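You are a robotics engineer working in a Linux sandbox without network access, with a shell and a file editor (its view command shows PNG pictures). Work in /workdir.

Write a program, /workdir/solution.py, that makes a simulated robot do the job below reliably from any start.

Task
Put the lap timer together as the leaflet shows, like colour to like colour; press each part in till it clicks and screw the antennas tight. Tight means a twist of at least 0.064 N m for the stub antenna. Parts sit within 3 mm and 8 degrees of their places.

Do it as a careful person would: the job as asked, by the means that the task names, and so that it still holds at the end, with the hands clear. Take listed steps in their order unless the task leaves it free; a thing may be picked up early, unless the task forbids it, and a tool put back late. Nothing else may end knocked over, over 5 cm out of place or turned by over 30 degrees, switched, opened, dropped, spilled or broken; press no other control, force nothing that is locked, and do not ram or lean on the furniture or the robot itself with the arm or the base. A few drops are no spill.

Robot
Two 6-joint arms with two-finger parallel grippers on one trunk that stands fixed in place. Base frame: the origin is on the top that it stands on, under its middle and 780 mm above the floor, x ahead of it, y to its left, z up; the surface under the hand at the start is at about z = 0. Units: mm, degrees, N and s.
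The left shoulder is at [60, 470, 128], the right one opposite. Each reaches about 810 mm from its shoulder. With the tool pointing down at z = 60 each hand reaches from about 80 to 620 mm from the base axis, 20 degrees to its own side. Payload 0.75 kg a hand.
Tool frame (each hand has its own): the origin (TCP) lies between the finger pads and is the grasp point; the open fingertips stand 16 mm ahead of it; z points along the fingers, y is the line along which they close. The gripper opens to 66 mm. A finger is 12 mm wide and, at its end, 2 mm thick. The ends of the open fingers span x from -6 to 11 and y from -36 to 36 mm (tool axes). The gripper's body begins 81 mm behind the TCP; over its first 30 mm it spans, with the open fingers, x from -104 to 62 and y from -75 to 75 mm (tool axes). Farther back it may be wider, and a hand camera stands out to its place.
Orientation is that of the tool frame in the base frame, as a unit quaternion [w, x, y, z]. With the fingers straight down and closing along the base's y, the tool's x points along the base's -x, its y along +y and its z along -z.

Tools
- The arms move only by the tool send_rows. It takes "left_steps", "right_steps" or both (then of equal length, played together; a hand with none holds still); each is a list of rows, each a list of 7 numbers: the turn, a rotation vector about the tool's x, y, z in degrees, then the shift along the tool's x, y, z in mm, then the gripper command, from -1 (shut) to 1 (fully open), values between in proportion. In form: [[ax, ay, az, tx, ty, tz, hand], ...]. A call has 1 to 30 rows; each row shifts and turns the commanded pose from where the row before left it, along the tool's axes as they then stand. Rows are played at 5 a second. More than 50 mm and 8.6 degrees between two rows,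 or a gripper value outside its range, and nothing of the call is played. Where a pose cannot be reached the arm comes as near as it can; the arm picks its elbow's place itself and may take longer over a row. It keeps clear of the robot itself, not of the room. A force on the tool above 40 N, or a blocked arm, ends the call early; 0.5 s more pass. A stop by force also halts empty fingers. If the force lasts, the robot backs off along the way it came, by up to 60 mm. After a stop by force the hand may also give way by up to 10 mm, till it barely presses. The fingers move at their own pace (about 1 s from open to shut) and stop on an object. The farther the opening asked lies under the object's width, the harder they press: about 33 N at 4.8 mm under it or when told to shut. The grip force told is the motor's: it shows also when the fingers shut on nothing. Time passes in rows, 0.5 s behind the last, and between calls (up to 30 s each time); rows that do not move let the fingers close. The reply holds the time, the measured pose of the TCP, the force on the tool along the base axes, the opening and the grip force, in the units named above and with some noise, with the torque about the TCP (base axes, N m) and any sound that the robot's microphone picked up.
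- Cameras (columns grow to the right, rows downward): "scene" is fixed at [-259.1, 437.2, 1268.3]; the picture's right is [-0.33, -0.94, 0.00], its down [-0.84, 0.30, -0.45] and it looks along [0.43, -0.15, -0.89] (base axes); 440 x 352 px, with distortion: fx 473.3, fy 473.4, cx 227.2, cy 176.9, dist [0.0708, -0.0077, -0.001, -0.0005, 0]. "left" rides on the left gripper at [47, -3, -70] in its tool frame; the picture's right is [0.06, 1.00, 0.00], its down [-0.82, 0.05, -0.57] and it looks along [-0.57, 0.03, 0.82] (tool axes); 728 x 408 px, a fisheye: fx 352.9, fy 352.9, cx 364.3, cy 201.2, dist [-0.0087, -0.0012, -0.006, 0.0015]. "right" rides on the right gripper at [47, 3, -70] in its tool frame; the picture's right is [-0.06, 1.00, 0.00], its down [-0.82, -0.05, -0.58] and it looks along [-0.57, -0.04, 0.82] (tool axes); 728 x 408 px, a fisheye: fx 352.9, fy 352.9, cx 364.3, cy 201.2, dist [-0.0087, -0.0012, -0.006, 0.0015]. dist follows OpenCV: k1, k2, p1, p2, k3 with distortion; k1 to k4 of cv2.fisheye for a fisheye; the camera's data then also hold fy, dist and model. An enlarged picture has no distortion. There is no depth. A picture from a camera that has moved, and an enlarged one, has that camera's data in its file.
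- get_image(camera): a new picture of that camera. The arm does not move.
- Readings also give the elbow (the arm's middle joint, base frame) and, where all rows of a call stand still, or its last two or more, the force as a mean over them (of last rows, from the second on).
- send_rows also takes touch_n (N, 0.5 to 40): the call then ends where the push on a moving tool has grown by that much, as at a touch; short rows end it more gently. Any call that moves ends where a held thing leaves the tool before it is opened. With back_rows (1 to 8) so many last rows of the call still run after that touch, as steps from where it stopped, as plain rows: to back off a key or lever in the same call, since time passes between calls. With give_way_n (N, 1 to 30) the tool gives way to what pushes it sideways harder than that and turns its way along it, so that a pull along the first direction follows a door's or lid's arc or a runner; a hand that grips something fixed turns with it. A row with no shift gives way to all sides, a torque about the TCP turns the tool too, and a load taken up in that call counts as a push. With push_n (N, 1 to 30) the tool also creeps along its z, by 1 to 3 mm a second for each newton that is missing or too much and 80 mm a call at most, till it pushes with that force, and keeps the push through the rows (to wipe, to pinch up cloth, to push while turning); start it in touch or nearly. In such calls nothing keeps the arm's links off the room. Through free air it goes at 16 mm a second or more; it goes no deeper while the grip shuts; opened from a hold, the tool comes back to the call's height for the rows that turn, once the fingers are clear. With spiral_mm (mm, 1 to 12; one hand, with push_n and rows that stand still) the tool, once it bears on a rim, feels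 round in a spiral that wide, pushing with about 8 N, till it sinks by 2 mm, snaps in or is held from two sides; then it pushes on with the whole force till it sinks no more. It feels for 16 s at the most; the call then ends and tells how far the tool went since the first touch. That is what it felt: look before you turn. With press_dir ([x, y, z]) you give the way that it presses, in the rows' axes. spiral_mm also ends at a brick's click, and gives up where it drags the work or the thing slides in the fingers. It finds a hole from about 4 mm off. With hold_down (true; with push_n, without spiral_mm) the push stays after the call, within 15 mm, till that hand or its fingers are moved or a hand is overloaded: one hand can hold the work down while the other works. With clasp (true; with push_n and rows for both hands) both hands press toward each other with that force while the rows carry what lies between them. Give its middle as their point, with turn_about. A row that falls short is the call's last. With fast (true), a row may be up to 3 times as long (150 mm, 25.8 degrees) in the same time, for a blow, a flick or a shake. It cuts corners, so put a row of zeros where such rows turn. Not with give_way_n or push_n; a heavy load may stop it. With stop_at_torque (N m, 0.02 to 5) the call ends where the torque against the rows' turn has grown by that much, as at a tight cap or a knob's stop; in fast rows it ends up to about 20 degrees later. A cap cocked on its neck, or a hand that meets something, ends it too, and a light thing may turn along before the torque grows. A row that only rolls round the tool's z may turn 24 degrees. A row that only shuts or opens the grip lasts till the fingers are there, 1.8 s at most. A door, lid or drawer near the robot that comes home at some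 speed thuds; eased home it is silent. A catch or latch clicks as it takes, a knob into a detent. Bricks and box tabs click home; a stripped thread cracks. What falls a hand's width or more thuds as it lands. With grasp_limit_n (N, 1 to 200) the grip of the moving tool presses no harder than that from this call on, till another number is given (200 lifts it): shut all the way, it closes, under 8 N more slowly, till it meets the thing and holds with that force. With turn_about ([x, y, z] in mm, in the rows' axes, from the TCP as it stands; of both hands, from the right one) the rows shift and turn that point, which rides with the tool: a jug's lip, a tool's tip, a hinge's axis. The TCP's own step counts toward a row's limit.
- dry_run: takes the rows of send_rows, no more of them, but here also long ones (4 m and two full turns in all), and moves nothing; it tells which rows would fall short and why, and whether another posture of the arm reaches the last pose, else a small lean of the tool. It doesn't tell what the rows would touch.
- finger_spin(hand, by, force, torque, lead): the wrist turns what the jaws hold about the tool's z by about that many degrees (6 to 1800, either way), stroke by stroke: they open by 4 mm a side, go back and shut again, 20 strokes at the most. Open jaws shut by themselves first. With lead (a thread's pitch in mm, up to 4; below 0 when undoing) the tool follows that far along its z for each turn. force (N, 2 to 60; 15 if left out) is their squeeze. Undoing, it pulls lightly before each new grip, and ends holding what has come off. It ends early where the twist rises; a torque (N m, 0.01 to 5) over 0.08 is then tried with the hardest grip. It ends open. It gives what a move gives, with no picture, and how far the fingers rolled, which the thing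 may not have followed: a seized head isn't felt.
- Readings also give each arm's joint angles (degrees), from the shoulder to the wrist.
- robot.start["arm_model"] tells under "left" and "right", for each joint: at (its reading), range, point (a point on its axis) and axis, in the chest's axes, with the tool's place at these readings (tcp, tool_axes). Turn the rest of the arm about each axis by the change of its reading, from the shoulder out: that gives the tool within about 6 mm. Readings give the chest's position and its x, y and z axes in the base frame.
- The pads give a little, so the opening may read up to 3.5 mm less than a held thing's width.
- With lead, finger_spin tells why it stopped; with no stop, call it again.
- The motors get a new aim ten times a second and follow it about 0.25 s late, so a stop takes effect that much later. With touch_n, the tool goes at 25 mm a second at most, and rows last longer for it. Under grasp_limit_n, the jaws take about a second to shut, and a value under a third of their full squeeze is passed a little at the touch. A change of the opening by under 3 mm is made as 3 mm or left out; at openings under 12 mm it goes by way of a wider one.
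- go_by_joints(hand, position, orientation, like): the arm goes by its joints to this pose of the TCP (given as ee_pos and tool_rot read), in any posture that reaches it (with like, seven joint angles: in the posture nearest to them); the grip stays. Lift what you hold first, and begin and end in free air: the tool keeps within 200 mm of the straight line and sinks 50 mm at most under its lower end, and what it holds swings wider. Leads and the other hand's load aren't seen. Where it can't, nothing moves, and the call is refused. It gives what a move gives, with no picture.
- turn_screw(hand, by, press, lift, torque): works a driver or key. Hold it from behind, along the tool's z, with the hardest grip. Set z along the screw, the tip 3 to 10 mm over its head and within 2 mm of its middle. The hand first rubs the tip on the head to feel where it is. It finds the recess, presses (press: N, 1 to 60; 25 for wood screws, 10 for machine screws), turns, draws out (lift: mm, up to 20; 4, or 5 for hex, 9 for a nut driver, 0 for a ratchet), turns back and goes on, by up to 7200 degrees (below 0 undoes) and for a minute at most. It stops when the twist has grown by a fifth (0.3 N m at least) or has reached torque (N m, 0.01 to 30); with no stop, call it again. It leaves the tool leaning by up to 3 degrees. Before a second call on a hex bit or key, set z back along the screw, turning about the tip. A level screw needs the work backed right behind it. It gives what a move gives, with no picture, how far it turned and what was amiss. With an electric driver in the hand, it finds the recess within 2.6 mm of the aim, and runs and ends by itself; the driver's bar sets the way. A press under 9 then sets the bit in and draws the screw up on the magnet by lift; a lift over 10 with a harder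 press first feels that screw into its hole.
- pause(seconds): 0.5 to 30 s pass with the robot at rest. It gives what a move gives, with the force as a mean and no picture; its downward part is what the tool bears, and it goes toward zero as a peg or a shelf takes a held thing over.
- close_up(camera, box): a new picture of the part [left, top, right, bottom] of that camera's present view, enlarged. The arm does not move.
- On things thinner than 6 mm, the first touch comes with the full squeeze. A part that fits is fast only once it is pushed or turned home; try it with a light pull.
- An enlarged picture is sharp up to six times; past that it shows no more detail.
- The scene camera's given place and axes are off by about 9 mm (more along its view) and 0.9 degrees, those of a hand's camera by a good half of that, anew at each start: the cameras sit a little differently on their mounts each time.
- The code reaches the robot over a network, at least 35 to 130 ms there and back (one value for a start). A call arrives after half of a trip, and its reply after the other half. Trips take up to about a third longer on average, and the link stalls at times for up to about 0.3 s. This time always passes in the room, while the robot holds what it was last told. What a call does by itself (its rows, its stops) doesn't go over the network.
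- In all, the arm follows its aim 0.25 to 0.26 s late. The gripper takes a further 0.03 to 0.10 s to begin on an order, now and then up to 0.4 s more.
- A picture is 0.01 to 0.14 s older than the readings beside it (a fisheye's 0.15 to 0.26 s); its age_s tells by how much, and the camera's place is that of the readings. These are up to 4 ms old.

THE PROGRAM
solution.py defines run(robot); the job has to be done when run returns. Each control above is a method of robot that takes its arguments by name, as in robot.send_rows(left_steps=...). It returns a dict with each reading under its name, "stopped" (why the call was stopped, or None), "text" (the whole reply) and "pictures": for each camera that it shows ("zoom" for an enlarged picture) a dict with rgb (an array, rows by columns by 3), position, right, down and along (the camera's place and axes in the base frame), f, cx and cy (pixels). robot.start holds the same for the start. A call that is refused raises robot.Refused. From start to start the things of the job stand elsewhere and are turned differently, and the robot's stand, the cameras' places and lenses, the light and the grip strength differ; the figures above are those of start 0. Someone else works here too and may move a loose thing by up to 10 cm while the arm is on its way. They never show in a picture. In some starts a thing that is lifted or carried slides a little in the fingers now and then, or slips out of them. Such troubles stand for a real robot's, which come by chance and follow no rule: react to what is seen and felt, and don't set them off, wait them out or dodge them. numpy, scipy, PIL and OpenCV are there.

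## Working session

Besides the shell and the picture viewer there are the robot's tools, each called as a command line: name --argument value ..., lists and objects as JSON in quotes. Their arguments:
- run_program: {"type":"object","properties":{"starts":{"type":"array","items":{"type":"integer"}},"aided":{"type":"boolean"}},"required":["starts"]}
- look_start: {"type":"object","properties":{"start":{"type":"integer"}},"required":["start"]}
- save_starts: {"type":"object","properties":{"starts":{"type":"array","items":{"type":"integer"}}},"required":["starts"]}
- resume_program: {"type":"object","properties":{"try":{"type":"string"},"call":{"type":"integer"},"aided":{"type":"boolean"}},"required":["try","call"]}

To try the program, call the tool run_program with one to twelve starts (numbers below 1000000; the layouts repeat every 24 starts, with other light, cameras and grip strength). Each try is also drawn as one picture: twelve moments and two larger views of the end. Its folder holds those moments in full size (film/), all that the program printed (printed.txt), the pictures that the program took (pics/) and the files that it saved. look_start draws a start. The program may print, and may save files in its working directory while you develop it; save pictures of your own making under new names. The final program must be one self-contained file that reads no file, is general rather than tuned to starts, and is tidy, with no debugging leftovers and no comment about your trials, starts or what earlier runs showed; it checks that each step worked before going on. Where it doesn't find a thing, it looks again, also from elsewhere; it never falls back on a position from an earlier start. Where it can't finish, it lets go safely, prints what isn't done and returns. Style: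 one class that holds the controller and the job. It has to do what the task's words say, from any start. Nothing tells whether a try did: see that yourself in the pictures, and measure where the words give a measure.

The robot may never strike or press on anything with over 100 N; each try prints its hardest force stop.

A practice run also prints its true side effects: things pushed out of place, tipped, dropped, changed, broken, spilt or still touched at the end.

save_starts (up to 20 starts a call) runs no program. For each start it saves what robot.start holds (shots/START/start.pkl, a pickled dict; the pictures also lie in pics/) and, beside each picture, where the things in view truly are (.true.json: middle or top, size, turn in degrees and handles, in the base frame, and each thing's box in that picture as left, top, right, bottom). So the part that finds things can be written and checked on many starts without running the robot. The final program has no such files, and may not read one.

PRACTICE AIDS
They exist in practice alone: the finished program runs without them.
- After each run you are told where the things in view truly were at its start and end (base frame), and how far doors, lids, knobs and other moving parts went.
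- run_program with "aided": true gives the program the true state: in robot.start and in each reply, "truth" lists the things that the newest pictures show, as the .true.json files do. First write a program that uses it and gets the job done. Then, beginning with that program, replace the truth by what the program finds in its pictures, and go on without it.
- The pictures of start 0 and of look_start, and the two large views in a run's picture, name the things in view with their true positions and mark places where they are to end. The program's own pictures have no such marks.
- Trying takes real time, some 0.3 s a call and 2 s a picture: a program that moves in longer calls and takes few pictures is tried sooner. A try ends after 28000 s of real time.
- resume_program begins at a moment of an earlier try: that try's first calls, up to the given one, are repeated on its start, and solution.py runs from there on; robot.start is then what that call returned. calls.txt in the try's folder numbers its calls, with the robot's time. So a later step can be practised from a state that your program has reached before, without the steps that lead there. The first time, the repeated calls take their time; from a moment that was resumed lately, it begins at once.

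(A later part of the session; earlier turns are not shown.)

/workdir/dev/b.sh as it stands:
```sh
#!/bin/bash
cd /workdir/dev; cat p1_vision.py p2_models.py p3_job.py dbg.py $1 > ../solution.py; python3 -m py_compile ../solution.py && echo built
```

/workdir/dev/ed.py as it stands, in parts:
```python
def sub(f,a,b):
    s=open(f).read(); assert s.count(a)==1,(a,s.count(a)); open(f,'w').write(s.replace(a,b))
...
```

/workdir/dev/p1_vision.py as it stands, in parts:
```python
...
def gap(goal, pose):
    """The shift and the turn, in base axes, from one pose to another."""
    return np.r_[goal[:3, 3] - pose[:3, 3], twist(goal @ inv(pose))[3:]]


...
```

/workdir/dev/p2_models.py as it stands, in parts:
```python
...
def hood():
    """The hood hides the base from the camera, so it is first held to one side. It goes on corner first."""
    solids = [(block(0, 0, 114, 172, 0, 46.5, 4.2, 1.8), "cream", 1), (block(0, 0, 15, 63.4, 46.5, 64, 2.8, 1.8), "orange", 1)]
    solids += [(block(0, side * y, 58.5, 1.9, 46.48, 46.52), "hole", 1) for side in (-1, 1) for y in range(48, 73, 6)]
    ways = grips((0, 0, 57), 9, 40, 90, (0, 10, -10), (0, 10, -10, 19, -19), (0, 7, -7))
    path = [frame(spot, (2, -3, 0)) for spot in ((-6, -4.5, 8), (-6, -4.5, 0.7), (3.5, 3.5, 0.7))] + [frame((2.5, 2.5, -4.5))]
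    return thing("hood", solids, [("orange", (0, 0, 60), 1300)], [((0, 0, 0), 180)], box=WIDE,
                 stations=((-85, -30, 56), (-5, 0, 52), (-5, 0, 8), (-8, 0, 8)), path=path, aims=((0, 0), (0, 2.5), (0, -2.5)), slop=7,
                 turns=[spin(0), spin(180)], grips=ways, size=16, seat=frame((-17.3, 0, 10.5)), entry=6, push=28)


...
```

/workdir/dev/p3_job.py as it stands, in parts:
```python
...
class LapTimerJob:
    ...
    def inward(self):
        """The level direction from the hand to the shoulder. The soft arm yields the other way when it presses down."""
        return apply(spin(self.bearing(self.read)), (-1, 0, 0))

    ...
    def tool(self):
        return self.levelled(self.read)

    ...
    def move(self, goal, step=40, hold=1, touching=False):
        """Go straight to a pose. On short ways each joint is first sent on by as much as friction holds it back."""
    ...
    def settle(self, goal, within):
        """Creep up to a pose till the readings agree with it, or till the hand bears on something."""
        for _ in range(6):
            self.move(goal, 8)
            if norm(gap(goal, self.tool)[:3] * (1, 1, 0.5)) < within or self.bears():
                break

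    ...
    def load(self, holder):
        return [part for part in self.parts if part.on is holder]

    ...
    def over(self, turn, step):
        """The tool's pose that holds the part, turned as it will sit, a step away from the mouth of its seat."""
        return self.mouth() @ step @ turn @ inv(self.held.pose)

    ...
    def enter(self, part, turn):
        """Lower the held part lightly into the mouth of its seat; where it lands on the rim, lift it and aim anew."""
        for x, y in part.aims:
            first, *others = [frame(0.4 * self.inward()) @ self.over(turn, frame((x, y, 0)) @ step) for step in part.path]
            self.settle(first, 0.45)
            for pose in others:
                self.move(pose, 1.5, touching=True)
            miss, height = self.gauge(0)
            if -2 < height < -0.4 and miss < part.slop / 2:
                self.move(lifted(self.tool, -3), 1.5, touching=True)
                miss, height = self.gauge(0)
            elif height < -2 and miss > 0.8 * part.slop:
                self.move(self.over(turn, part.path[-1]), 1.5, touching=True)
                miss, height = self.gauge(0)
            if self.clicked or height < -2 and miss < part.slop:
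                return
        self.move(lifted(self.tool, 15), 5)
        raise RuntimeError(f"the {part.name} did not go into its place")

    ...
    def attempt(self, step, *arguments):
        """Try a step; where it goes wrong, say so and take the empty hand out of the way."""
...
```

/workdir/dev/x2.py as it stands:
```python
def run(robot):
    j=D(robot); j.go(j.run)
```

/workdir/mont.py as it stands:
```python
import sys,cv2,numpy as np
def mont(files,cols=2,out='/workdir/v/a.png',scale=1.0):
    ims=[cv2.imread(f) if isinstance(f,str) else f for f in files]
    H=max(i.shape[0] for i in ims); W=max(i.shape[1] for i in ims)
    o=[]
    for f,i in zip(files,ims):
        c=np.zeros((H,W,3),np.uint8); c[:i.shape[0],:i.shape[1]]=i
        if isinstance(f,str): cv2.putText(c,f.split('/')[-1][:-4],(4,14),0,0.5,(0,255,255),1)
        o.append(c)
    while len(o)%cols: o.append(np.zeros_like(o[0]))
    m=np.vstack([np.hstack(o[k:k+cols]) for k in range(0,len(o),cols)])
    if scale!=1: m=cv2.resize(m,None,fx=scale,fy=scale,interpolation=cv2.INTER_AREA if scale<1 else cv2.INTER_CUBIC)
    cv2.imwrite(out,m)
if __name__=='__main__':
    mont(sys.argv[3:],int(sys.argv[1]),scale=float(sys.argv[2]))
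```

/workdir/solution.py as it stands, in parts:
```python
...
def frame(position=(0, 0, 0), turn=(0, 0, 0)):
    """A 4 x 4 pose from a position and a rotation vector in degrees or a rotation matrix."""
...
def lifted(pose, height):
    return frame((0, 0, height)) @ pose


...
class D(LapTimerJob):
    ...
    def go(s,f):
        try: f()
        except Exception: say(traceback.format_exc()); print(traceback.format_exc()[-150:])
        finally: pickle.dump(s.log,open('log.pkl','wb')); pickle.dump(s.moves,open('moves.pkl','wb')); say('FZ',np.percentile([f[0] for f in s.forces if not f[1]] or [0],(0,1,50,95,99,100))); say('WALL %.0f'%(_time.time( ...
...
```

```bash
cd /workdir/dev && cat dbg.py t41.py brief.sh l.sh pecks.py ed.py; ls /workdir /workdir/runs 2>/dev/null | head -80
```

```text
import pickle,time as _time,traceback
np.set_printoptions(precision=1,suppress=True,linewidth=200)
_KNOWN=('time','left_mean','hardest','stops so','left_ee','left_tool','left_force','left_torque','left_width','left_grip','left_joint ','left_elbow','right','chest','left joints allow')
_out=open('dbg.txt','w',buffering=1)
def say(*a): print(*a,file=_out)
_wall={}; _t0=_time.time(); _fit=fit; _last=[None]; _all=[]
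def fit(*a,**k):
    _last[0]=_fit(*a,**k); _all.append(_last[0]); return _last[0]
class Spy:
    def __init__(s,r): s.r=r; s.start=r.start; s.Refused=r.Refused; s.n=0; s.pic=None
    def __getattr__(s,k):
        def f(**kw):
            s.n+=1; t=_time.time(); o=getattr(s.r,k)(**kw); _wall[k]=_wall.get(k,0)+_time.time()-t
            if k=='close_up': s.pic=o['pictures']['zoom']
            elif k not in('dry_run','get_image'):
                e=[l for l in o['text'].split('\n') if not l.startswith(_KNOWN)]
                if e: say('   ! call',s.n,str(e).replace('; the commanded pose is now the measured one','').replace('the left tool went since the first touch','went').replace(' (left hand)','').replace("the force on the tool changed by as much as was asked; the commanded pose now lies on the row's line, as far along as the tool got",'touch').replace('it sank and bears again, or is held from two sides','sank'))
            return o
        return f
class D(LapTimerJob):
    def __init__(s,robot,run=None,call=0):
        import os
        s.log=[]; s.touch=False; spy=Spy(robot)
        if run:
            p='/workdir/runs/'+run+'/start.pkl'
            spy.start=pickle.load(open(p if os.path.exists(p) else '/workdir/shots/%s/start.pkl'%run.split('start')[1],'rb'))
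        pickle.dump(dict(spy.start),open('start.pkl','wb'))
        super().__init__(spy)
        if run: s.take_readings(robot.start); s.resume(run,call)
    def state(s,t=''):
        r=s.reply; say('  ',t,'#%d'%s.robot.n,'t',r['time'],'tool',twist(s.tool@DOWN),'F',r.get('left_mean force',r['left_force']),'T',r['left_torque'],'w',r['left_width'],'elb',r['left_elbow'][1])
    def look(s,box=NEAR):
        v=super().look(box); p=dict(s.robot.pic); p['rgb']=cv2.imencode('.jpg',p['rgb'][...,::-1],[1,97])[1]
        s.log.append(dict(pic=p,hold=s.hold,call=s.robot.n,read=s.read,lean=s.lean,rise=s.rise,mount=s.mount,gain=s.gain,width=s.width,q=s.reply['left_joint angles'],
            things=[(t.name,s.pose_of(t),'hand' if t.on is s.hand else t.on and t.on.name) for t in [s.base,s.rack,*s.parts,*s.room]]))
        return v
    def calibrate_mount(s):
        m=s.mount; o=super().calibrate_mount(); say('mount %.2f'%_last[0].score,twist(s.mount@inv(m))); return o
    def locate(s,v,h,*a,**k):
        del _all[:]; o=super().locate(v,h,*a,**k); say('    p%d'%(len(s.log)-1),h.name,'%.2f %d'%(o,_last[0].count),twist(h.pose)[[0,1,5]],'lean',s.lean[:2],'rise %.1f'%s.rise,'' if len(_all)==1 else 'multi %.2f'%_all[0].score,'' if o>0.4 else 'FAILED'); return o
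    def seek(s,v,i):
        t=_time.time(); o=super().seek(v,i); say('    p%d seek'%(len(s.log)-1),i.name,'%.2f'%o[0],None if o[1] is None else twist(o[1]),'%.0fs'%(_time.time()-t)); return o
    def sight(s,p,*a):
        s.rf=[]
        try: super().sight(p,*a)
        finally: say('    p%d sight'%(len(s.log)-1),' '.join('%.2f/%d'%(f.score,f.count) for f in s.rf[:1]+sorted(s.rf[1:],key=lambda f:-f.score)[:1]),None if p.pose is None else twist(p.pose))
    rf=[]
    def refit(s,*a):
        f=super().refit(*a); s.rf.append(f); return f
    def check_hold(s,v):
        h=s.hold; del _all[:]; o=super().check_hold(v); s.hs='%.2f %.2f/%d'%(_all[0].score,max(f.score for f in _all),len(_all))+(' SLID'+str(twist(inv(PINCH)@s.hold@inv(h)@PINCH)) if s.hold is not h else '')
        if not o: say('       held',s.hs,'FAILED')
        return o
    def check_seat(s,p):
        o=super().check_seat(p); say('    seat %.2f %d'%(_last[0].score,_last[0].count),twist(p.pose),'off %.1f'%o); return o
    def stroke(s,*a):
        o=super().stroke(*a); say('    stroke',a[1:],'%.0f'%o[0],o[1],'w',s.sw,'T',s.st,twist(s.tool@DOWN)[:5]); return o
    def roll(s,*a,**k):
        o=super().roll(*a,**k); s.st=s.reply['left_torque']; s.sw=s.width; return o
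    def move(s,g,*a,**k):
        if k.get('touching') and not s.touch: say('      peck from',(inv(s.mouth())@s.pose_of(s.held))[:3,3],'#%d'%s.robot.n)
        s.touch=k.get('touching')
        r0,q0,sl,J=s.read,s.reply['left_joint angles'],s.slack.copy(),s.jacobian(); s.sent=[]
        super().move(g,*a,**k); s.moves.append(dict(call=s.robot.n,r0=r0,r1=s.read,q0=q0,q1=s.reply['left_joint angles'],slack=sl,J=J,goal=s.within_reach(s.levelled(g,-1)),touch=bool(s.touch),F=s.reply['left_force'],held=s.held and s.held.name)); s.forces.append((s.reply['left_force'][2],bool(s.touch),s.robot.n))
        if s.bears() and not s.touch: say('      BEARS',s.reply['left_force'],'#%d'%s.robot.n)
    forces=[]; moves=[]
    def reach_round(s,p,g):
        try: super().reach_round(p,g)
        finally:
            if p.pose is not None: say('    reached',twist(inv(s.tool)@s.pose_of(p)@g)[:3])
    def press_home(s,p):
        say('PRESS HOME'); super().press_home(p)
    def set_down(s):
        say('SET DOWN'); super().set_down()
    def gauge(s,*a,**k):
        o=super().gauge(*a,**k); h=s.held; say('       held',s.hs,twist(DOWN@h.pose),'miss',(inv(s.mouth())@s.pose_of(h))[:3,3],'h %.1f'%o[1]); return o
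    def choose_grip(s,p,*a,**k):
        t=_time.time(); g=super().choose_grip(p,*a,**k); say('   grip cost %.0f'%g.cost,'SHOVE %d'%g.shove[1,3] if not g.opening else 'DETOUR' if g.detour else '','tool',twist(s.pose_of(p)@g.open@DOWN),'open',g.opening,'%.1fs'%(_time.time()-t)); return g
    def travel(s,g,*a,**k):
        t=_time.time(); o=super().travel(g,*a,**k); s.state('travelled %.0fs'%(_time.time()-t)); return o
    def set_grip(s,w,force=200):
        super().set_grip(w,force)
        if w==0 and force==200: s.state('grip'); 
    def push(s,*a,**k):
        s.state('before'); o=super().push(*a,**k); s.state('pushed'); return o
    def install(s,p):
        say('=====',p.name,'#%d'%s.robot.n,'p%d'%len(s.log))
        try: return super().install(p)
        except RuntimeError as e: say('TROUBLE',e); raise
    def survey(s):
        super().survey(); say('room',[twist(t.pose)[[0,1,5]] for t in s.room[1:]])
    def truth(s,name):
        return [(t['centre'],t['yaw'],t['tilt'],t['foot_top_z']) for t in s.robot.get_image(camera='left').get('truth',[]) if name in t['name']]
    def go(s,f):
        try: f()
        except Exception: say(traceback.format_exc()); print(traceback.format_exc()[-150:])
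        finally: pickle.dump(s.log,open('log.pkl','wb')); pickle.dump(s.moves,open('moves.pkl','wb')); say('FZ',np.percentile([f[0] for f in s.forces if not f[1]] or [0],(0,1,50,95,99,100))); say('WALL %.0f'%(_time.time()-_t0),{k:round(v) for k,v in _wall.items()},'cpu %.0f'%_time.process_time(),'calls',s.robot.n,'pics',len(s.log),'t',s.reply['time'])
    def resume(s,run,call):
        log=pickle.load(open('/workdir/runs/'+run+'/log.pkl','rb')); k=max(i for i,l in enumerate(log) if l['call']<=call); l=log[k]; n=log[min(k+1,len(log)-1)]
        s.robot.n=call; s.lean,s.rise,s.mount,s.gain,s.hold=n['lean'],n['rise'],l['mount'],l['gain'],n['hold']; s.levels=[(s.read,s.lean,s.rise)]
        now=s.read; s.read=n['read']
        for it,(name,p,on) in zip([s.base,s.rack,*s.parts,*s.room],n['things']):
            s.put(it,p,dict(hand=s.hand,base=s.base,rack=s.rack).get(on) if p is not None else None); it.done=on=='base' and not it.threaded; it.seen_close=p
        s.read=now; s.grip=-1.0 if s.held else s.width/33-1
from off import *
def show(run,lo,hi):
    M=pickle.load(open('/workdir/runs/'+run+'/moves.pkl','rb'))
    for m in M:
        if lo<=m['call']<=hi and m['touch']: print(m['call'],'want',gap(m['goal'],m['r0']),'left',gap(m['goal'],m['r1']),'F',m['F'])
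show('053_start110',159,212)
for r in ('053_start103','049_start62'):
    M=[m for m in pickle.load(open('/workdir/runs/'+r+'/moves.pkl','rb')) if m['held']=='hood' and m['touch']]; print(r); show(r,M[0]['call'],M[-1]['call'])
#!/bin/bash
# brief.sh DIR: one line per part
awk '/^=====/{printf "\n%s %s %s %s:",$2,$3,$4,$5} /peck from/{gsub(/.*from/,""); gsub(/#.*/,""); gsub(/ +/," "); printf " P%s",$0; pk=1; next} pk&&/held/{h=$2; gsub(/.*miss/,""); gsub(/ +/," "); printf "->%s(%s)",$0,h; pk=0} /SLID/{printf " SLID"} /snap/{printf " snap"} /FAILED/{printf " F"} /    seat/{gsub(/ +/," "); printf "%s",$0} /TROUBLE/{printf " %s",$0} /stroke/{n=$0; sub(/.*\) /,"",n); sub(/ w .*/,"",n); sub(/ False/,"",n); sub(/ True/,"T",n); printf " %s",n} /SET DOWN/{printf " SETDOWN"} /Traceback/{printf " CRASH"} /limit|blocked|leant|left the tool|slip|thud|crack/{printf " [%s]",substr($0,4,90)}' $1/dbg.txt; echo
#!/bin/bash
grep -v '^  File\|^ *[a-z~]*\^\|~~\|^Traceback\|^    \(try\|return\|self\|raise\|if \|o=\|t=\|say\|turn\)' /workdir/runs/$1*/dbg.txt | tr -s ' ' | sed 's/\[ /[/g; s/ \]/]/g' | cut -c1-${2:-170}
import sys,glob,re
for f in sorted(sum((glob.glob('/workdir/runs/%s*/dbg.txt'%a) for a in sys.argv[1:]),[])):
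    out=[];name=None;tr=[]
    for l in open(f):
        if l.startswith('====='):
            n=l.split('#')[0][6:].strip()
            if n!=name or (not trouble and not detour): out.append([n,0,0])
            name=n; trouble=False; detour=False
        if 'peck from' in l: out[-1][1]+=1
        if 'TROUBLE' in l: trouble=True; out[-1][2]+=1; tr.append(l.strip()[12:])
        if 'DETOUR' in l or 'SHOVE' in l: detour=True
        if l.startswith('WALL'): w=l.split()
    print(f.split('/')[-2],' '.join('%s%d%s'%(n[0],p,'!'*t) for n,p,t in out),'t',w[-1])
def sub(f,a,b):
    s=open(f).read(); assert s.count(a)==1,(a,s.count(a)); open(f,'w').write(s.replace(a,b))
def method(name,text,f='p3_job.py'):
    """replace a whole method (or function when text is not indented)"""
    import re
    s=open(f).read(); ind='    ' if text.startswith('    ') or not text else ''
    m=re.search(r'^'+ind+r'def '+name+r'\(.*?(?=\n\n+'+ind+r'[^ \n]|\n\n\n|\Z)',s,re.S|re.M); assert m,name
    open(f,'w').write(s[:m.start()]+text.rstrip('\n')+s[m.end():] if text else s[:m.start()]+s[m.end()+2:])
/workdir:
__pycache__
dev
mont.py
pics
runs
shots
solution.py
start0
t_list.py
v

/workdir/runs:
002_start1
004_start16
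005_start2
006_start3
007_start3
008_start7
009_start21
010_start21
011_start3
012_start3
013_start0
015_start22
016_start0
016_start1
016_start12
016_start14
016_start16
016_start20
016_start22
016_start4
017_start3
018_start3
019_start22
019_start3
020_start22
020_start3
021_start22
022_start22
023_start22
023_start3
024_start3
025_start3
026_start3
027_start3
028_start3
029_start3
030_start3
031_start3
032_start3
033_start24
033_start31
033_start36
033_start46
034_start25
034_start26
034_start27
034_start28
034_start29
034_start30
034_start32
034_start33
034_start34
034_start35
034_start37
034_start38
035_start1
035_start2
035_start3
036_start25
036_start28
036_start29
036_start30
036_start32
036_start33
036_start34
036_start35
036_start37
```

```bash
cd /workdir/dev && python3 t41.py 2>&1 | tr -s ' ' | cut -c1-170; ./l.sh 053_start110 200 | awk '/===== hood/{p=1} p' | head -70
```

```text
160 want [ 0.1 -0.1 -6.9 -0. -0. 0.1] left [-1.1 0.3 -2.2 -0.1 0.1 0.3] F [-0.2, 2.9, 6.1]
161 want [ 8.2 8.6 -2.2 0.1 0.1 0.3] left [ 4.9 5.9 -0.7 0.5 -0.5 1. ] F [-4.6, -1.2, 5.4]
162 want [ 7.3 7.2 -5.8 -1.5 2.5 0.8] left [ 3.2 5.8 -3.3 0.6 0.4 1.3] F [-6.8, 0.3, 16.0]
164 want [ 0. 0. -3. -0. 0. -0.] left [-0.2 -0.1 -2.9 0.4 -0.2 -0.1] F [-10.6, 4.1, 15.0]
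168 want [ 0.1 -0. -6.8 0.2 0.1 -0.1] left [-1.1 0.7 -1.4 -0.1 0.2 0. ] F [-0.2, 1.3, 7.8]
169 want [ 8.1 8.9 -1.4 0.1 0.1 0. ] left [ 5. 5.6 -0.2 0.4 -0.3 0.6] F [-3.3, -4.2, 10.3]
170 want [ 7.4 7. -5.3 -1.6 2.6 0.4] left [ 2.7 6.9 -3.3 0.5 0.4 1.6] F [-9.1, 0.8, 13.1]
178 want [-0.3 -1.3 -8.3 -0. 0.3 0.1] left [-1.9 -1. -4.1 -0.2 0.2 0. ] F [-4.3, 10.0, 17.3]
179 want [ 7.4 7.3 -4.1 -0.1 0.2 0. ] left [ 3.4 6.1 -1. 0.4 -0.3 0.7] F [-3.7, 3.1, 8.3]
180 want [ 5.6 7.4 -6.1 -1.7 2.7 0.5] left [ 3. 6. -4.5 0.6 0.4 1.1] F [-6.7, 4.7, 14.7]
201 want [-0.7 0.1 -7.9 -0.2 0. 0.1] left [-1.2 0.2 -3.8 0.5 0.4 -0. ] F [-0.4, 0.4, 6.2]
202 want [ 8.1 8.4 -3.8 0.7 0.4 -0. ] left [ 5.7 6.4 -3. 1.2 -0.1 0.7] F [-6.0, -1.0, 5.0]
203 want [ 8. 7.7 -8.1 -0.8 2.9 0.4] left [ 3.1 7.3 -5.4 0.8 0.6 1.3] F [-5.4, 1.8, 5.6]
209 want [-0. 0.1 -7.7 -0.1 0.1 0.5] left [-3.2 0.2 -2.6 0.3 0.4 0.5] F [0.4, 0.9, 10.8]
210 want [ 6.1 8.4 -2.6 0.4 0.4 0.5] left [ 3.6 6.1 -1.3 0.8 -0.2 0.8] F [-2.5, -4.5, 7.4]
211 want [ 5.8 7.4 -6.4 -1.2 2.8 0.6] left [ 2.8 5.9 -4.7 0.8 0.6 0.9] F [-9.6, 1.9, 16.1]
053_start103
161 want [-0.2 0.4 -8. 0.2 -0.1 0.2] left [-0.9 0.3 -0.1 -0.3 0. -0.4] F [0.5, 0.1, 4.2]
162 want [ 8.9 7.9 -0.1 -0.3 0. -0.4] left [ 3.8 2.8 0.4 -0. -0.2 0.1] F [-4.1, 0.5, -0.5]
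163 want [ 6.2 4. -4.6 -1.9 2.8 0.1] left [ 1.7 2.7 -0.1 -0.2 0.2 0.1] F [-7.4, 2.9, 2.6]
049_start62
341 want [-0. 0.2 -7.5 -0.3 0.1 0. ] left [ 1. -0.7 0.6 0.1 -0.2 0.2] F [-0.9, 0.6, 4.7]
342 want [10.5 7.2 0.6 0.3 -0.3 0.2] left [ 2.5 2.9 1. 0.4 -0.7 0.5] F [-4.8, -0.2, -1.6]
343 want [ 4.9 4.2 -4.1 -1.6 2.3 0.3] left [ 0.7 1.9 0.6 -0.1 -0.3 0.2] F [-4.8, 3.0, 2.1]
===== hood #133 p38
 grip cost 7 tool [392.9 511.8 64.7 3.6 -6.3 66.6] open 40 0.1s
 travelled 3s #135 t 191.6 tool [386.3 496.7 144.5 1. -5.7 66.7] F [-4.54, 0.09, -0.75] T [0.1, -0.1, -0.01] w 39.8 elb 471.0
 p38 base 1.00 0 [290.3 281.2 -0.8] lean [-1.3 2.4] rise -0.8 
 p38 rack 1.00 0 [263.7 53.2 1.2] lean [-1.3 2.4] rise -0.8 
 p39 seek hood 0.81 [397.1 512.1 0.3 -1.7 1.4 156.7] 1s
 grip cost 12 tool [395.6 512.5 66.3 0.2 -1.8 -113.3] open 40 0.1s
 travelled 6s #138 t 198.6 tool [394.2 515.9 154.4 0. -2.1 -113.] F [-5.45, -0.91, -2.02] T [0.06, -0.2, 0.01] w 39.8 elb 474.9
 p40 sight 0.84/800 0.69/794 [399.3 521.6 1. -1.3 0.4 156.8]
 p41 sight 0.82/760 0.67/783 [398.6 521.8 1. -1.2 -0.1 156.8]
 p42 sight 0.80/722 0.63/744 [398.8 521.8 1.4 -1.4 -0.3 156.8]
 reached [-0.3 -0.2 -1.1]
 grip #147 t 208.3 tool [397.7 521.4 66.6 1. -0.5 -113.1] F [-0.33, -0.57, -1.05] T [0.05, -0.09, -0.04] w 15.4 elb 480.1
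 travelled 6s #150 t 215.1 tool [189.3 255.8 137.4 1.3 -0.4 -90.5] F [-2.3, 3.56, -1.81] T [0.2, 0.09, 0.03] w 15.4 elb 506.9
 p43 base 0.64 160 [289.6 280. 0.8] lean [-1.7 2.9] rise 2.3 
 held 0.88 0.88/5 [0. 0.2 -65.3 0.6 -0.2 -90.] miss [-82.1 -21.6 55.7] h 55.7
 p44 base 1.00 0 [289.6 280. 0.8] lean [-1.7 2.9] rise 2.3 
 held 0.88 0.88/5 [0. 0.2 -65.3 0.7 -0.2 -90.] miss [-4.7 -1. 52.8] h 52.8
 p45 base 0.64 94 [293.1 281.8 1.4] lean [-1.7 3.3] rise 2.2 multi 0.55 
 held 0.87 0.87/5 [0. 0.2 -65.3 0.7 -0.1 -90.] miss [-8.4 -3.2 7.7] h 7.7
 p46 base 0.65 96 [294.2 281.6 1.4] lean [-1.8 3.5] rise 2.0 
 held 0.88 0.88/5 [0. 0.1 -65.3 0.7 -0.1 -90.] miss [-10.2 -0.6 9.2] h 9.2
 peck from [-6.4 -4.1 7.6] #159
 p47 base 1.00 90 [294.2 281.6 1.4] lean [-1.8 3.5] rise 2.0 multi 0.55 
 held 0.86 0.86/5 [-2. -0.6 -65.2 -1.5 1. -90.2] miss [-1.4 -1.6 -1.2] h -1.2
 p48 base 0.56 86 [294.1 281.9 1.5] lean [-1.7 3.5] rise 2.0 multi 0.56 
 held 0.81 0.82/5 [-2.2 -0.4 -65.2 -1.5 1.3 -90.2] miss [-1.2 -1.8 -1.3] h -1.3
 peck from [-6.2 -1.9 7.5] #167
 p49 base 1.00 87 [294.1 281.9 1.5] lean [-1.7 3.5] rise 2.0 multi 0.53 
 held 0.79 0.82/5 [-2.8 -1. -63.5 -2.2 1.2 -90.1] miss [-0.9 -1.4 0.5] h 0.5
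 peck from [-5.6 -5.5 9.1] #177
 p50 base 1.00 86 [294.1 281.9 1.5] lean [-1.7 3.5] rise 2.0 multi 0.53 
 held 0.77 0.77/5 [-3.5 -1.3 -63. -2.9 1.5 -90.3] miss [-0.8 -5.6 0.4] h 0.4
TROUBLE the hood did not go into its place
===== hood #182 p51
 travelled 5s #185 t 269.4 tool [192.3 248.2 135.5 -1.3 -3.2 -87.8] F [0.39, 0.27, 1.48] T [0.14, -0.03, -0.02] w 15.4 elb 509.9
 p51 base 0.77 126 [290.2 280. 1.5] lean [-1.7 3.] rise 2.1 
 held 0.77 0.77/5 [-3.7 -1.2 -63. -3. 1.7 -90.3] miss [-81.5 -28.6 55.7] h 55.7
 p52 base 1.00 0 [290.2 280. 1.5] lean [-1.7 3.5] rise 2.0 
 held 0.84 0.86/5 [-3.6 -1.3 -62.6 -3.2 1.6 -90.3] miss [-5.9 1. 51.4] h 51.4
 p53 base 0.65 88 [294.3 282.2 1.4] lean [-1.9 3.7] rise 1.7 multi 0.56 
 held 0.83 0.86/5 [-3.6 -1.2 -62.6 -3.2 1.6 -90.2] miss [-8.7 -1.5 7.4] h 7.4
 p54 base 0.66 86 [294.2 282. 1.4] lean [-1.9 3.7] rise 1.6 
 held 0.84 0.87/5 [-3.6 -1.2 -62.6 -3.2 1.6 -90.2] miss [-8.6 -1. 7.9] h 7.9
 peck from [-5.6 -4.1 8.6] #200
 p55 base 0.60 78 [294.3 282.5 1.5] lean [-2. 3.8] rise 1.5 multi 0.60 
 held 0.84 0.86/5 [-4.4 -1.9 -62.4 -4.4 1.7 -89.8] miss [-1.3 -5.1 0.9] h 0.9
 peck from [-6.1 -1.8 8.4] #208
 p56 base 0.66 76 [294. 282.7 1.5] lean [-2. 3.8] rise 1.5 
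 held 0.81 0.82/5 [-4.7 -2.8 -62. -5.4 1.6 -90.] miss [-0.8 -1.2 0.6] h 0.6
 peck from [-5.5 -6.2 7.8] #218
 p57 base 0.63 80 [293.8 282.5 1.5] lean [-2.1 3.8] rise 1.4 
 held 0.82 0.82/5 [-5.4 -2.7 -61.9 -6. 2.2 -90.2] miss [-1.3 -6.2 1.3] h 1.3
TROUBLE the hood did not go into its place
===== hood #223 p58
 travelled 6s #226 t 331.7 tool [191.8 250.7 135.5 -2. -6.8 -88.3] F [0.24, -0.26, 1.99] T [0.19, 0.03, -0.01] w 15.4 elb 523.0
 p58 base 0.85 115 [290.2 279.9 1.7] lean [-1.7 3.1] rise 2.1 
 held 0.84 0.86/5 [-5.2 -1.5 -62. -5. 3. -90.4] miss [-80.1 -27.3 56.9] h 56.9
 p59 base 1.00 0 [290.2 279.9 1.7] lean [-2.1 3.8] rise 1.4 
 held 0.86 0.86/5 [-5.2 -1.4 -61.8 -5.1 3.1 -90.3] miss [-5.7 1.9 51.5] h 51.5
 p60 base 0.68 86 [292.9 282. 1.8] lean [-2.4 4.] rise 1.0 
 held 0.85 0.86/5 [-5.2 -1.4 -61.8 -5.1 3.2 -90.3] miss [-8.4 -3.2 7.] h 7.0
 p61 base 0.73 83 [294.1 281.7 1.8] lean [-2.5 4.1] rise 0.9 
 held 0.85 0.86/5 [-5.2 -1.3 -61.8 -5.1 3.2 -90.2] miss [-8.2 -0.9 9.1] h 9.1
 peck from [-6.4 -4.3 8.5] #237
 p62 base 0.71 74 [293.6 282.2 1.8] lean [-2.4 4.] rise 1.2 
 held 0.85 0.86/5 [-5.6 -1.7 -61.7 -5.7 3.4 -89.5] miss [-1.5 -3.6 1.5] h 1.5
 peck from [-6.3 -1.9 7.8] #245
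 p63 base 0.73 73 [293.8 282.8 1.9] lean [-2.4 4.] rise 1.2 
 held 0.84 0.85/5 [-5.8 -2.5 -61.8 -6.8 3. -89.4] miss [-0.5 -1.7 0.7] h 0.7
```

```bash
cd /workdir/dev && for d in ../runs/053_* ../runs/049_* ../runs/044_*; do echo -n "$(basename $d) "; ./brief.sh $d | grep '^hood' | head -2 | cut -c1-260 | tr '\n' ' '; echo; done
```

```text
053_start101 hood #157 p43 : F P [-6.3 -3.8 8. ] -> [ 0.4 0.5 -4.3] h -4.3(0.89) snap seat 0.91 870 [-17.3 0. 10.5 0.1 0.1 -0. ] off 0.0 
053_start102 hood #206 p55 : P [-5.7 -4.2 8.4] -> [ 0.9 0.7 -4.2] h -4.2(0.88) snap seat 0.92 878 [-17.5 0. 10.5 0.1 0.4 0. ] off 0.2 
053_start103 hood #126 p37 : P [-6.3 -4.8 8.6] -> [ 0.6 0.6 -4.3] h -4.3(0.90) snap seat 0.94 878 [-17.3 0. 10.5 0.1 0. -0. ] off 0.0 
053_start105 hood #190 p48 : SLID P [-6.5 -4.2 8.6] -> [ 1.4 -0.7 -4.7] h -4.7(0.90) snap seat 0.86 859 [ -17.3 -0. 10.5 -0. -0. -180. ] off 0.0 
053_start106 hood #121 p36 : F P [-6.3 -4. 8.5] -> [ 0.7 0.3 -4.7] h -4.7(0.83) snap seat 0.94 889 [ -17.3 -0. 10.5 -0.1 -0. -180. ] off 0.0 
053_start107 hood #195 p54 : P [-6.6 -4.7 8. ] -> [ 0.5 0.8 -4. ] h -4.0(0.89) snap seat 0.92 877 [ -17.4 0.1 10.5 -0.4 0.1 -180. ] off 0.1 
053_start109 hood #174 p42 : P [-6.4 -4.4 7.4] -> [ 0. 1.4 -4.1] h -4.1(0.89) snap seat 0.86 883 [-17.4 -0. 10.5 -0. 0.2 0. ] off 0.1 
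053_start110 hood #133 p38 : P [-6.4 -4.1 7.6] -> [-1.4 -1.6 -1.2] h -1.2(0.86) P [-6.2 -1.9 7.5] -> [-0.9 -1.4 0.5] h 0.5(0.79) P [-5.6 -5.5 9.1] -> [-0.8 -5.6 0.4] h 0.4(0.77) TROUBLE the hood did not go into its place hood #182 p51 : P [-5.6 -4.1 8.6] -> [-1.3 -5.1 0.9] h 0.9(0.84) P [-6.1 -1.8 8.4] -> [-0.8 -1.2 0.6] h 0.6(0.81) P [-5.5 -6.2 7.8] -> [-1.3 -6.2 1.3] h 1.3(0.82) TROUBLE the hood did not go into its place 
053_start111 hood #169 p45 : P [-8. -4.1 7.5] -> [ 0.9 0.3 -3.8] h -3.8(0.87) snap seat 0.89 881 [-17.4 -0. 10.5 -0. 0.2 -0. ] off 0.1 
053_start97 hood #128 p37 : P [-7.3 -3.2 8.3] -> [-0. -1.1 -3. ] h -3.0(0.72) [! call 166 ['stopped in row 12: the force on the tool passed its limit at 44 N (the readin] TROUBLE the hood sticks in the mouth of its seat hood #169 p48 : P [-6.2 -4. 7.5] -> [-0.5 -0.4 -2. ] h -2.0(0.82) P [-6.1 -2.9 8.1] -> [ 1.3 0.7 -3.6] h -3.6(0.82) snap seat 0.97 855 [-17.3 -0. 10.6 0. 0. 180. ] off 0.1 
053_start98 hood #141 p38 : P [-5.9 -3.7 6.1] -> [-0.2 1.2 -3.1] h -3.1(0.83) snap seat 0.93 879 [-17.2 -0. 10.6 0. -0.2 -0.1] off 0.1 
053_start99 hood #160 p48 : P [-6.5 -4.6 6.6] -> [-1. -2.2 -0.4] h -0.4(0.79) P [-6.3 -1.4 7.7] -> [-0.3 1.6 -4.6] h -4.6(0.87) snap seat 0.94 846 [-17.3 0.1 10.5 0.1 0.2 -0. ] off 0.1 
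049_start51 
049_start55 
049_start58 hood #319 p85 : P [-5.7 -3.8 7.7] -> [ 0.9 0.5 -3.9] h -3.9(0.88) snap seat 0.86 882 [-17.3 0. 10.6 -0.1 -0. 180. ] off 0.1 
049_start60 hood #304 p82 : P [-6.6 -4.5 8.3] -> [ 0.3 1. -4.1] h -4.1(0.88) snap seat 0.90 880 [-17.4 0. 10.5 0. 0.3 0. ] off 0.1 
049_start62 hood #309 p84 : P [-6.2 -4.2 8.3] -> [ 1.3 0.6 -4.9] h -4.9(0.88) snap seat 0.89 872 [ -17.4 -0. 10.5 -0.5 -0.1 -180. ] off 0.2 
049_start66 hood #309 p79 : P [-5.7 -4.5 7.7] -> [ 0.3 0.4 -4. ] h -4.0(0.88) snap seat 0.91 887 [-17.4 -0. 10.6 -0.1 0.3 -0. ] off 0.2 
049_start67 hood #329 p82 : P [-6.7 -4.3 7.7] -> [ 0.8 -0.1 -4.4] h -4.4(0.83) snap seat 0.87 885 [-17.2 -0. 10.5 -0. -0.2 -0. ] off 0.1 
049_start69 hood #324 p85 : P [-6.8 -5.7 7.6] -> [ 0.2 1.3 -4. ] h -4.0(0.89) snap seat 0.91 885 [-17.3 -0. 10.6 0. -0.1 -0.1] off 0.1 
049_start72 hood #333 p88 : SLID P [-5.5 -4.5 8.1] -> [-0.6 -2.8 0.7] h 0.7(0.71) P [-6. -1.5 7.7] -> [ 0.9 4.8 -4.6] h -4.6(0.71) snap seat 0.92 891 [-17.4 0. 10.5 0. 0.2 0. ] off 0.1 
049_start81 hood #339 p93 : P [-6.6 -4. 8.6] -> [ 0.2 0.9 -3.1] h -3.1(0.88) snap seat 0.93 865 [ -17.5 -0.1 10.7 -1.6 -0.1 -179.8] off 0.3 
049_start92 hood #288 p77 : P [-5.4 -4.5 8.9] -> [ 0.5 0.9 -3. ] h -3.0(0.88) snap seat 0.94 880 [-17.5 -0. 10.6 -0.1 0.3 0. ] off 0.2 
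049_start94 hood #358 p90 : P [-6.3 -4.5 7.7] -> [ 0.9 -0. -3.1] h -3.1(0.91) snap seat 0.92 875 [-17.4 0. 10.6 0. 0.4 0. ] off 0.1 
044_start29 hood #302 p80 : P [-5.7 -4.9 8.4] -> [ 0.2 -0.3 -3.2] h -3.2(0.89) snap seat 0.86 810 [-17.4 0.1 10.6 0.2 0.1 -0. ] off 0.1 
044_start37 hood #422 p103 : P [-7.1 -5. 8.1] -> [ 0.8 0. -4.1] h -4.1(0.87) snap seat 0.93 889 [-17.4 -0.1 10.6 -0.1 0.2 0. ] off 0.1 
044_start39 hood #355 p94 : P [-5.5 -4.3 7.5] -> [ 0.6 0.8 -3.7] h -3.7(0.87) snap seat 0.92 881 [-17.4 0. 10.5 0.1 0.2 -0. ] off 0.1 
044_start40 hood #291 p78 : P [-5.8 -4.5 8.5] -> [-0.4 -0. -3.4] h -3.4(0.88) snap [! call 332 ['heard: snap', 'stopped in row 16: the force on the tool passed its limit at 4] seat 0.91 880 [-17.4 0. 10.6 0. 0.1 0. ] off 0.1 
044_start41 hood #313 p83 : P [-6.1 -4.1 7.7] -> [-0.4 -3.9 1. ] h 1.0(0.82) P [-6.6 -1.3 6.2] -> [ 0.7 0.2 -3.8] h -3.8(0.84) snap seat 0.90 882 [-17.4 -0. 10.5 0. 0.3 0. ] off 0.1 
044_start47 hood #302 p81 : SLID P [-6.4 -3.1 7.4] -> [-0.2 1.1 -4.4] h -4.4(0.93) snap seat 0.91 875 [-17.4 0. 10.5 0. 0.1 -0. ] off 0.1 
044_start50 hood #308 p81 : P [-6.3 -4.9 8.4] -> [-1.8 -3.4 1. ] h 1.0(0.81) P [-6. -2.3 8.1] -> [ 0.5 0.9 -3.2] h -3.2(0.91) snap seat 0.91 824 [-17.4 -0. 10.5 -0. 0.1 0. ] off 0.1 
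044_start52 hood #300 p82 : SLID P [-5.6 -5.2 9.3] -> [ 1.6 0.4 -4.7] h -4.7(0.87) snap seat 0.95 879 [-17.4 -0. 10.5 -0.1 0.3 0. ] off 0.1 
044_start53 hood #325 p87 : P [-6.1 -4.9 8.2] -> [ 0.5 0.5 -3.5] h -3.5(0.87) snap seat 0.94 851 [-17.5 0.1 10.4 0.2 0.3 0. ] off 0.2 
044_start54 hood #354 p93 : P [-6.1 -4.4 8.6] -> [ 0.6 0. -3.9] h -3.9(0.89) snap seat 0.92 878 [-17.5 0. 10.6 0. 0.5 0. ] off 0.2 
044_start56 hood #327 p84 : SLID P [-5.5 -4.9 7.9] -> [-2.1 -2.8 -3. ] h -3.0(0.81) TROUBLE the hood sticks in the mouth of its seat hood #374 p97 : P [-6.3 -3.6 7.6] -> [-4.6 -1.7 -2.9] h -2.9(0.81) seat 0.93 651 [-19.8 -1.6 12.8 0.6 -1.1 179. ] off 3.8 TROUBLE the hood did not click 
044_start59 hood #382 p95 : P [-5.5 -4.9 9.5] -> [ 1. -0.4 -3.9] h -3.9(0.93) snap seat 0.93 885 [-17.3 -0.1 10.6 -0. 0.1 180. ] off 0.1 
```

```bash
cd /workdir/dev && cat > t42.py <<'E'
from off import *
import glob,sys
for name in ('cell','hood'):
  rows=[]
  for f in sorted(sum((glob.glob('/workdir/runs/%s*/moves.pkl'%a) for a in sys.argv[1:]),[])):
    M=pickle.load(open(f,'rb'))
    for i,m in enumerate(M[1:-2],1):
        if m['held']==name and m['touch'] and not M[i-1]['touch'] and M[i+1]['touch'] and M[i+2]['touch']:
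            rows.append([gap(m['goal'],m['r1'])[2],*gap(M[i+1]['goal'],M[i+1]['r1'])[:3],*gap(M[i+2]['goal'],M[i+2]['r1'])[:3]])
  rows=np.array(rows); print(name,len(rows)); print(np.percentile(rows,(0,10,25,50,75,90,100),axis=0))
E
python3 t42.py 049 053 044
```

```text
cell 73
[[-2.1 -3.1 -0.2 -3.6 -1.5 -0.8 -4.1]
 [-1.1 -2.1  1.1 -2.7 -0.6  1.3 -2.4]
 [-0.6 -1.2  1.5 -2.  -0.3  2.2 -1.7]
 [ 0.1 -0.6  2.  -1.4  0.4  3.  -0.8]
 [ 0.8  0.1  2.5 -0.4  1.3  3.4 -0.1]
 [ 1.2  0.7  3.4  0.1  2.5  4.2  0.5]
 [ 4.   1.4  4.6  1.3  3.8  5.   1.4]]
hood 59
[[-5.3  1.6 -0.4 -3.6 -1.3 -0.9 -8.2]
 [-4.   1.9  2.6 -2.8  0.7  1.4 -5.8]
 [-2.8  2.7  3.1 -1.3  1.3  2.1 -4.6]
 [-1.3  3.5  4.   0.   2.1  2.9 -1.3]
 [-0.5  4.8  6.1  0.6  3.3  6.1 -0.4]
 [-0.2  6.1  7.1  0.9  4.2  6.6 -0.1]
 [ 0.6  7.8  8.1  1.2  5.8  7.3  0.6]]
```

```bash
cd /workdir/dev && python3 - <<'E'
from ed import *
sub('p3_job.py','''            first, *others = [frame(0.4 * self.inward()) @ self.over(turn, frame((x, y, 0)) @ step) for step in part.path]
            self.settle(first, 0.45)
            for pose in others:
                self.move(pose, 1.5, touching=True)
''','''            path = [frame(0.4 * self.inward()) @ self.over(turn, frame((x, y, 0)) @ step) for step in part.path]
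            self.settle(path[0], 0.45)
            for before, pose in zip(path, path[1:]):
                if abs(pose[2, 3] - before[2, 3]) < 0.1:
                    pose = lifted(pose, max(0.0, self.tool[2, 3] - pose[2, 3] - 0.5))
                self.move(pose, 1.5, touching=True)
''')
sub('p3_job.py','''"""Lower the held part lightly into the mouth of its seat; where it lands on the rim, lift it and aim anew."""''',
'''"""Lower the held part lightly into the mouth of its seat; where it lands on the rim, lift it and aim anew.

        A level stretch of its path is run at the height that it got down to, so that it does not drag.
        """''')
sub('p2_models.py','''(3.5, 3.5, 0.7))] + [frame((2.5, 2.5, -4.5))]''','''(4, 6, 0.7))] + [frame((3, 4.5, -4.5))]''')
E
cat > x8.py <<'E'
def run(robot):
    j=D(robot,RUN,CALL)
    def f():
        for _ in range(6):
            if not j.hood.done: j.attempt(j.install,j.hood)
        j.attempt(j.withdraw)
    j.go(f)
E
./b.sh x8.py; echo "RUN,CALL='053_start110',133" >> ../solution.py
```

```text
built
```

resume_program --try "053_start110" --call 133

```text
start 110: the program ran to its end; ended at 249 s after 41 calls; force stops 0; side effects: none; picture: runs/054_start110/film.png
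truly, at the start (base frame, mm): red receiver card middle [193.0, 42.0, 24.0], turned -90.0 degrees; yellow receiver card middle [193.0, 134.0, 24.0], turned -90.0 degrees; green receiver card middle [193.0, -4.0, 24.0], turned -90.0 degrees; blue receiver card middle [193.0, 88.0, 24.0], turned -90.0 degrees; processor card middle [238.0, 107.0, 24.0], turned -90.0 degrees; round beeper middle [147.0, 84.0, 11.0], turned 4.0 degrees; purple cell middle [154.0, 185.0, 9.0], turned 179.0 degrees; purple cell middle [231.0, -44.0, 18.0], turned 93.0 degrees; timer hood middle [397.0, 521.0, 32.0], turned -114.0 degrees; stub antenna middle [353.0, 134.0, 39.0], turned -90.0 degrees; stub antenna middle [353.0, 88.0, 39.0], turned -90.0 degrees; stub antenna middle [353.0, 42.0, 39.0], turned -90.0 degrees; stub antenna middle [353.0, -4.0, 39.0], turned -90.0 degrees; charger start key middle [501.0, -473.0, 42.0], slid to -0.0 (shut 0.0, open 2.0); charger mode dial middle [509.0, -534.0, 49.0], turned to 0.0 degrees (shut 0.0, open 270.0); charging tile middle [409.0, -498.0, 3.0], turned -90.0 degrees
truly, at the end (base frame, mm): red receiver card middle [193.0, 42.0, 24.0], turned -90.0 degrees; yellow receiver card middle [193.0, 134.0, 24.0], turned -90.0 degrees; green receiver card middle [193.0, -4.0, 24.0], turned -90.0 degrees; blue receiver card middle [193.0, 88.0, 24.0], turned -90.0 degrees; processor card middle [238.0, 107.0, 24.0], turned -90.0 degrees; round beeper middle [281.0, 242.0, 23.0], turned -5.0 degrees; purple cell middle [245.0, 332.0, 23.0], turned -91.0 degrees; purple cell middle [243.0, 255.0, 23.0], turned -92.0 degrees; timer hood middle [279.0, 293.0, 43.0], turned -91.0 degrees; stub antenna middle [353.0, 134.0, 39.0], turned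 -90.0 degrees; stub antenna middle [353.0, 88.0, 39.0], turned -90.0 degrees; stub antenna middle [353.0, 42.0, 39.0], turned -90.0 degrees; stub antenna middle [353.0, -4.0, 39.0], turned -90.0 degrees; spare motor middle [312.0, -453.0, 20.0], turned -35.0 degrees; spare motor middle [305.0, -497.0, 20.0], turned -110.0 degrees; flight battery middle [367.0, -350.0, 19.0], turned -90.0 degrees
truly, parts that move: charger start key slides from 0 (shut) to 2 (open) mm: -0 at the start, -0 to -0 on the way, -0 at the end; charger mode dial turns from 0 (shut) to 270 (open) degrees: 0 at the start, 0 to 0 on the way, 0 at the end
```

```bash
cd /workdir/dev && ./brief.sh ../runs/054_start110; cp p2_models.py old/p2_054.py; cp p3_job.py old/p3_054.py; ./b.sh x2.py
```

```text
hood #133 p0 : P [-6.6 -4. 7.4] -> [-0.2 2.3 -4.9] h -4.9(0.87) snap seat 0.93 884 [-17.4 0. 10.5 0.2 0. 180. ] off 0.1
built
```

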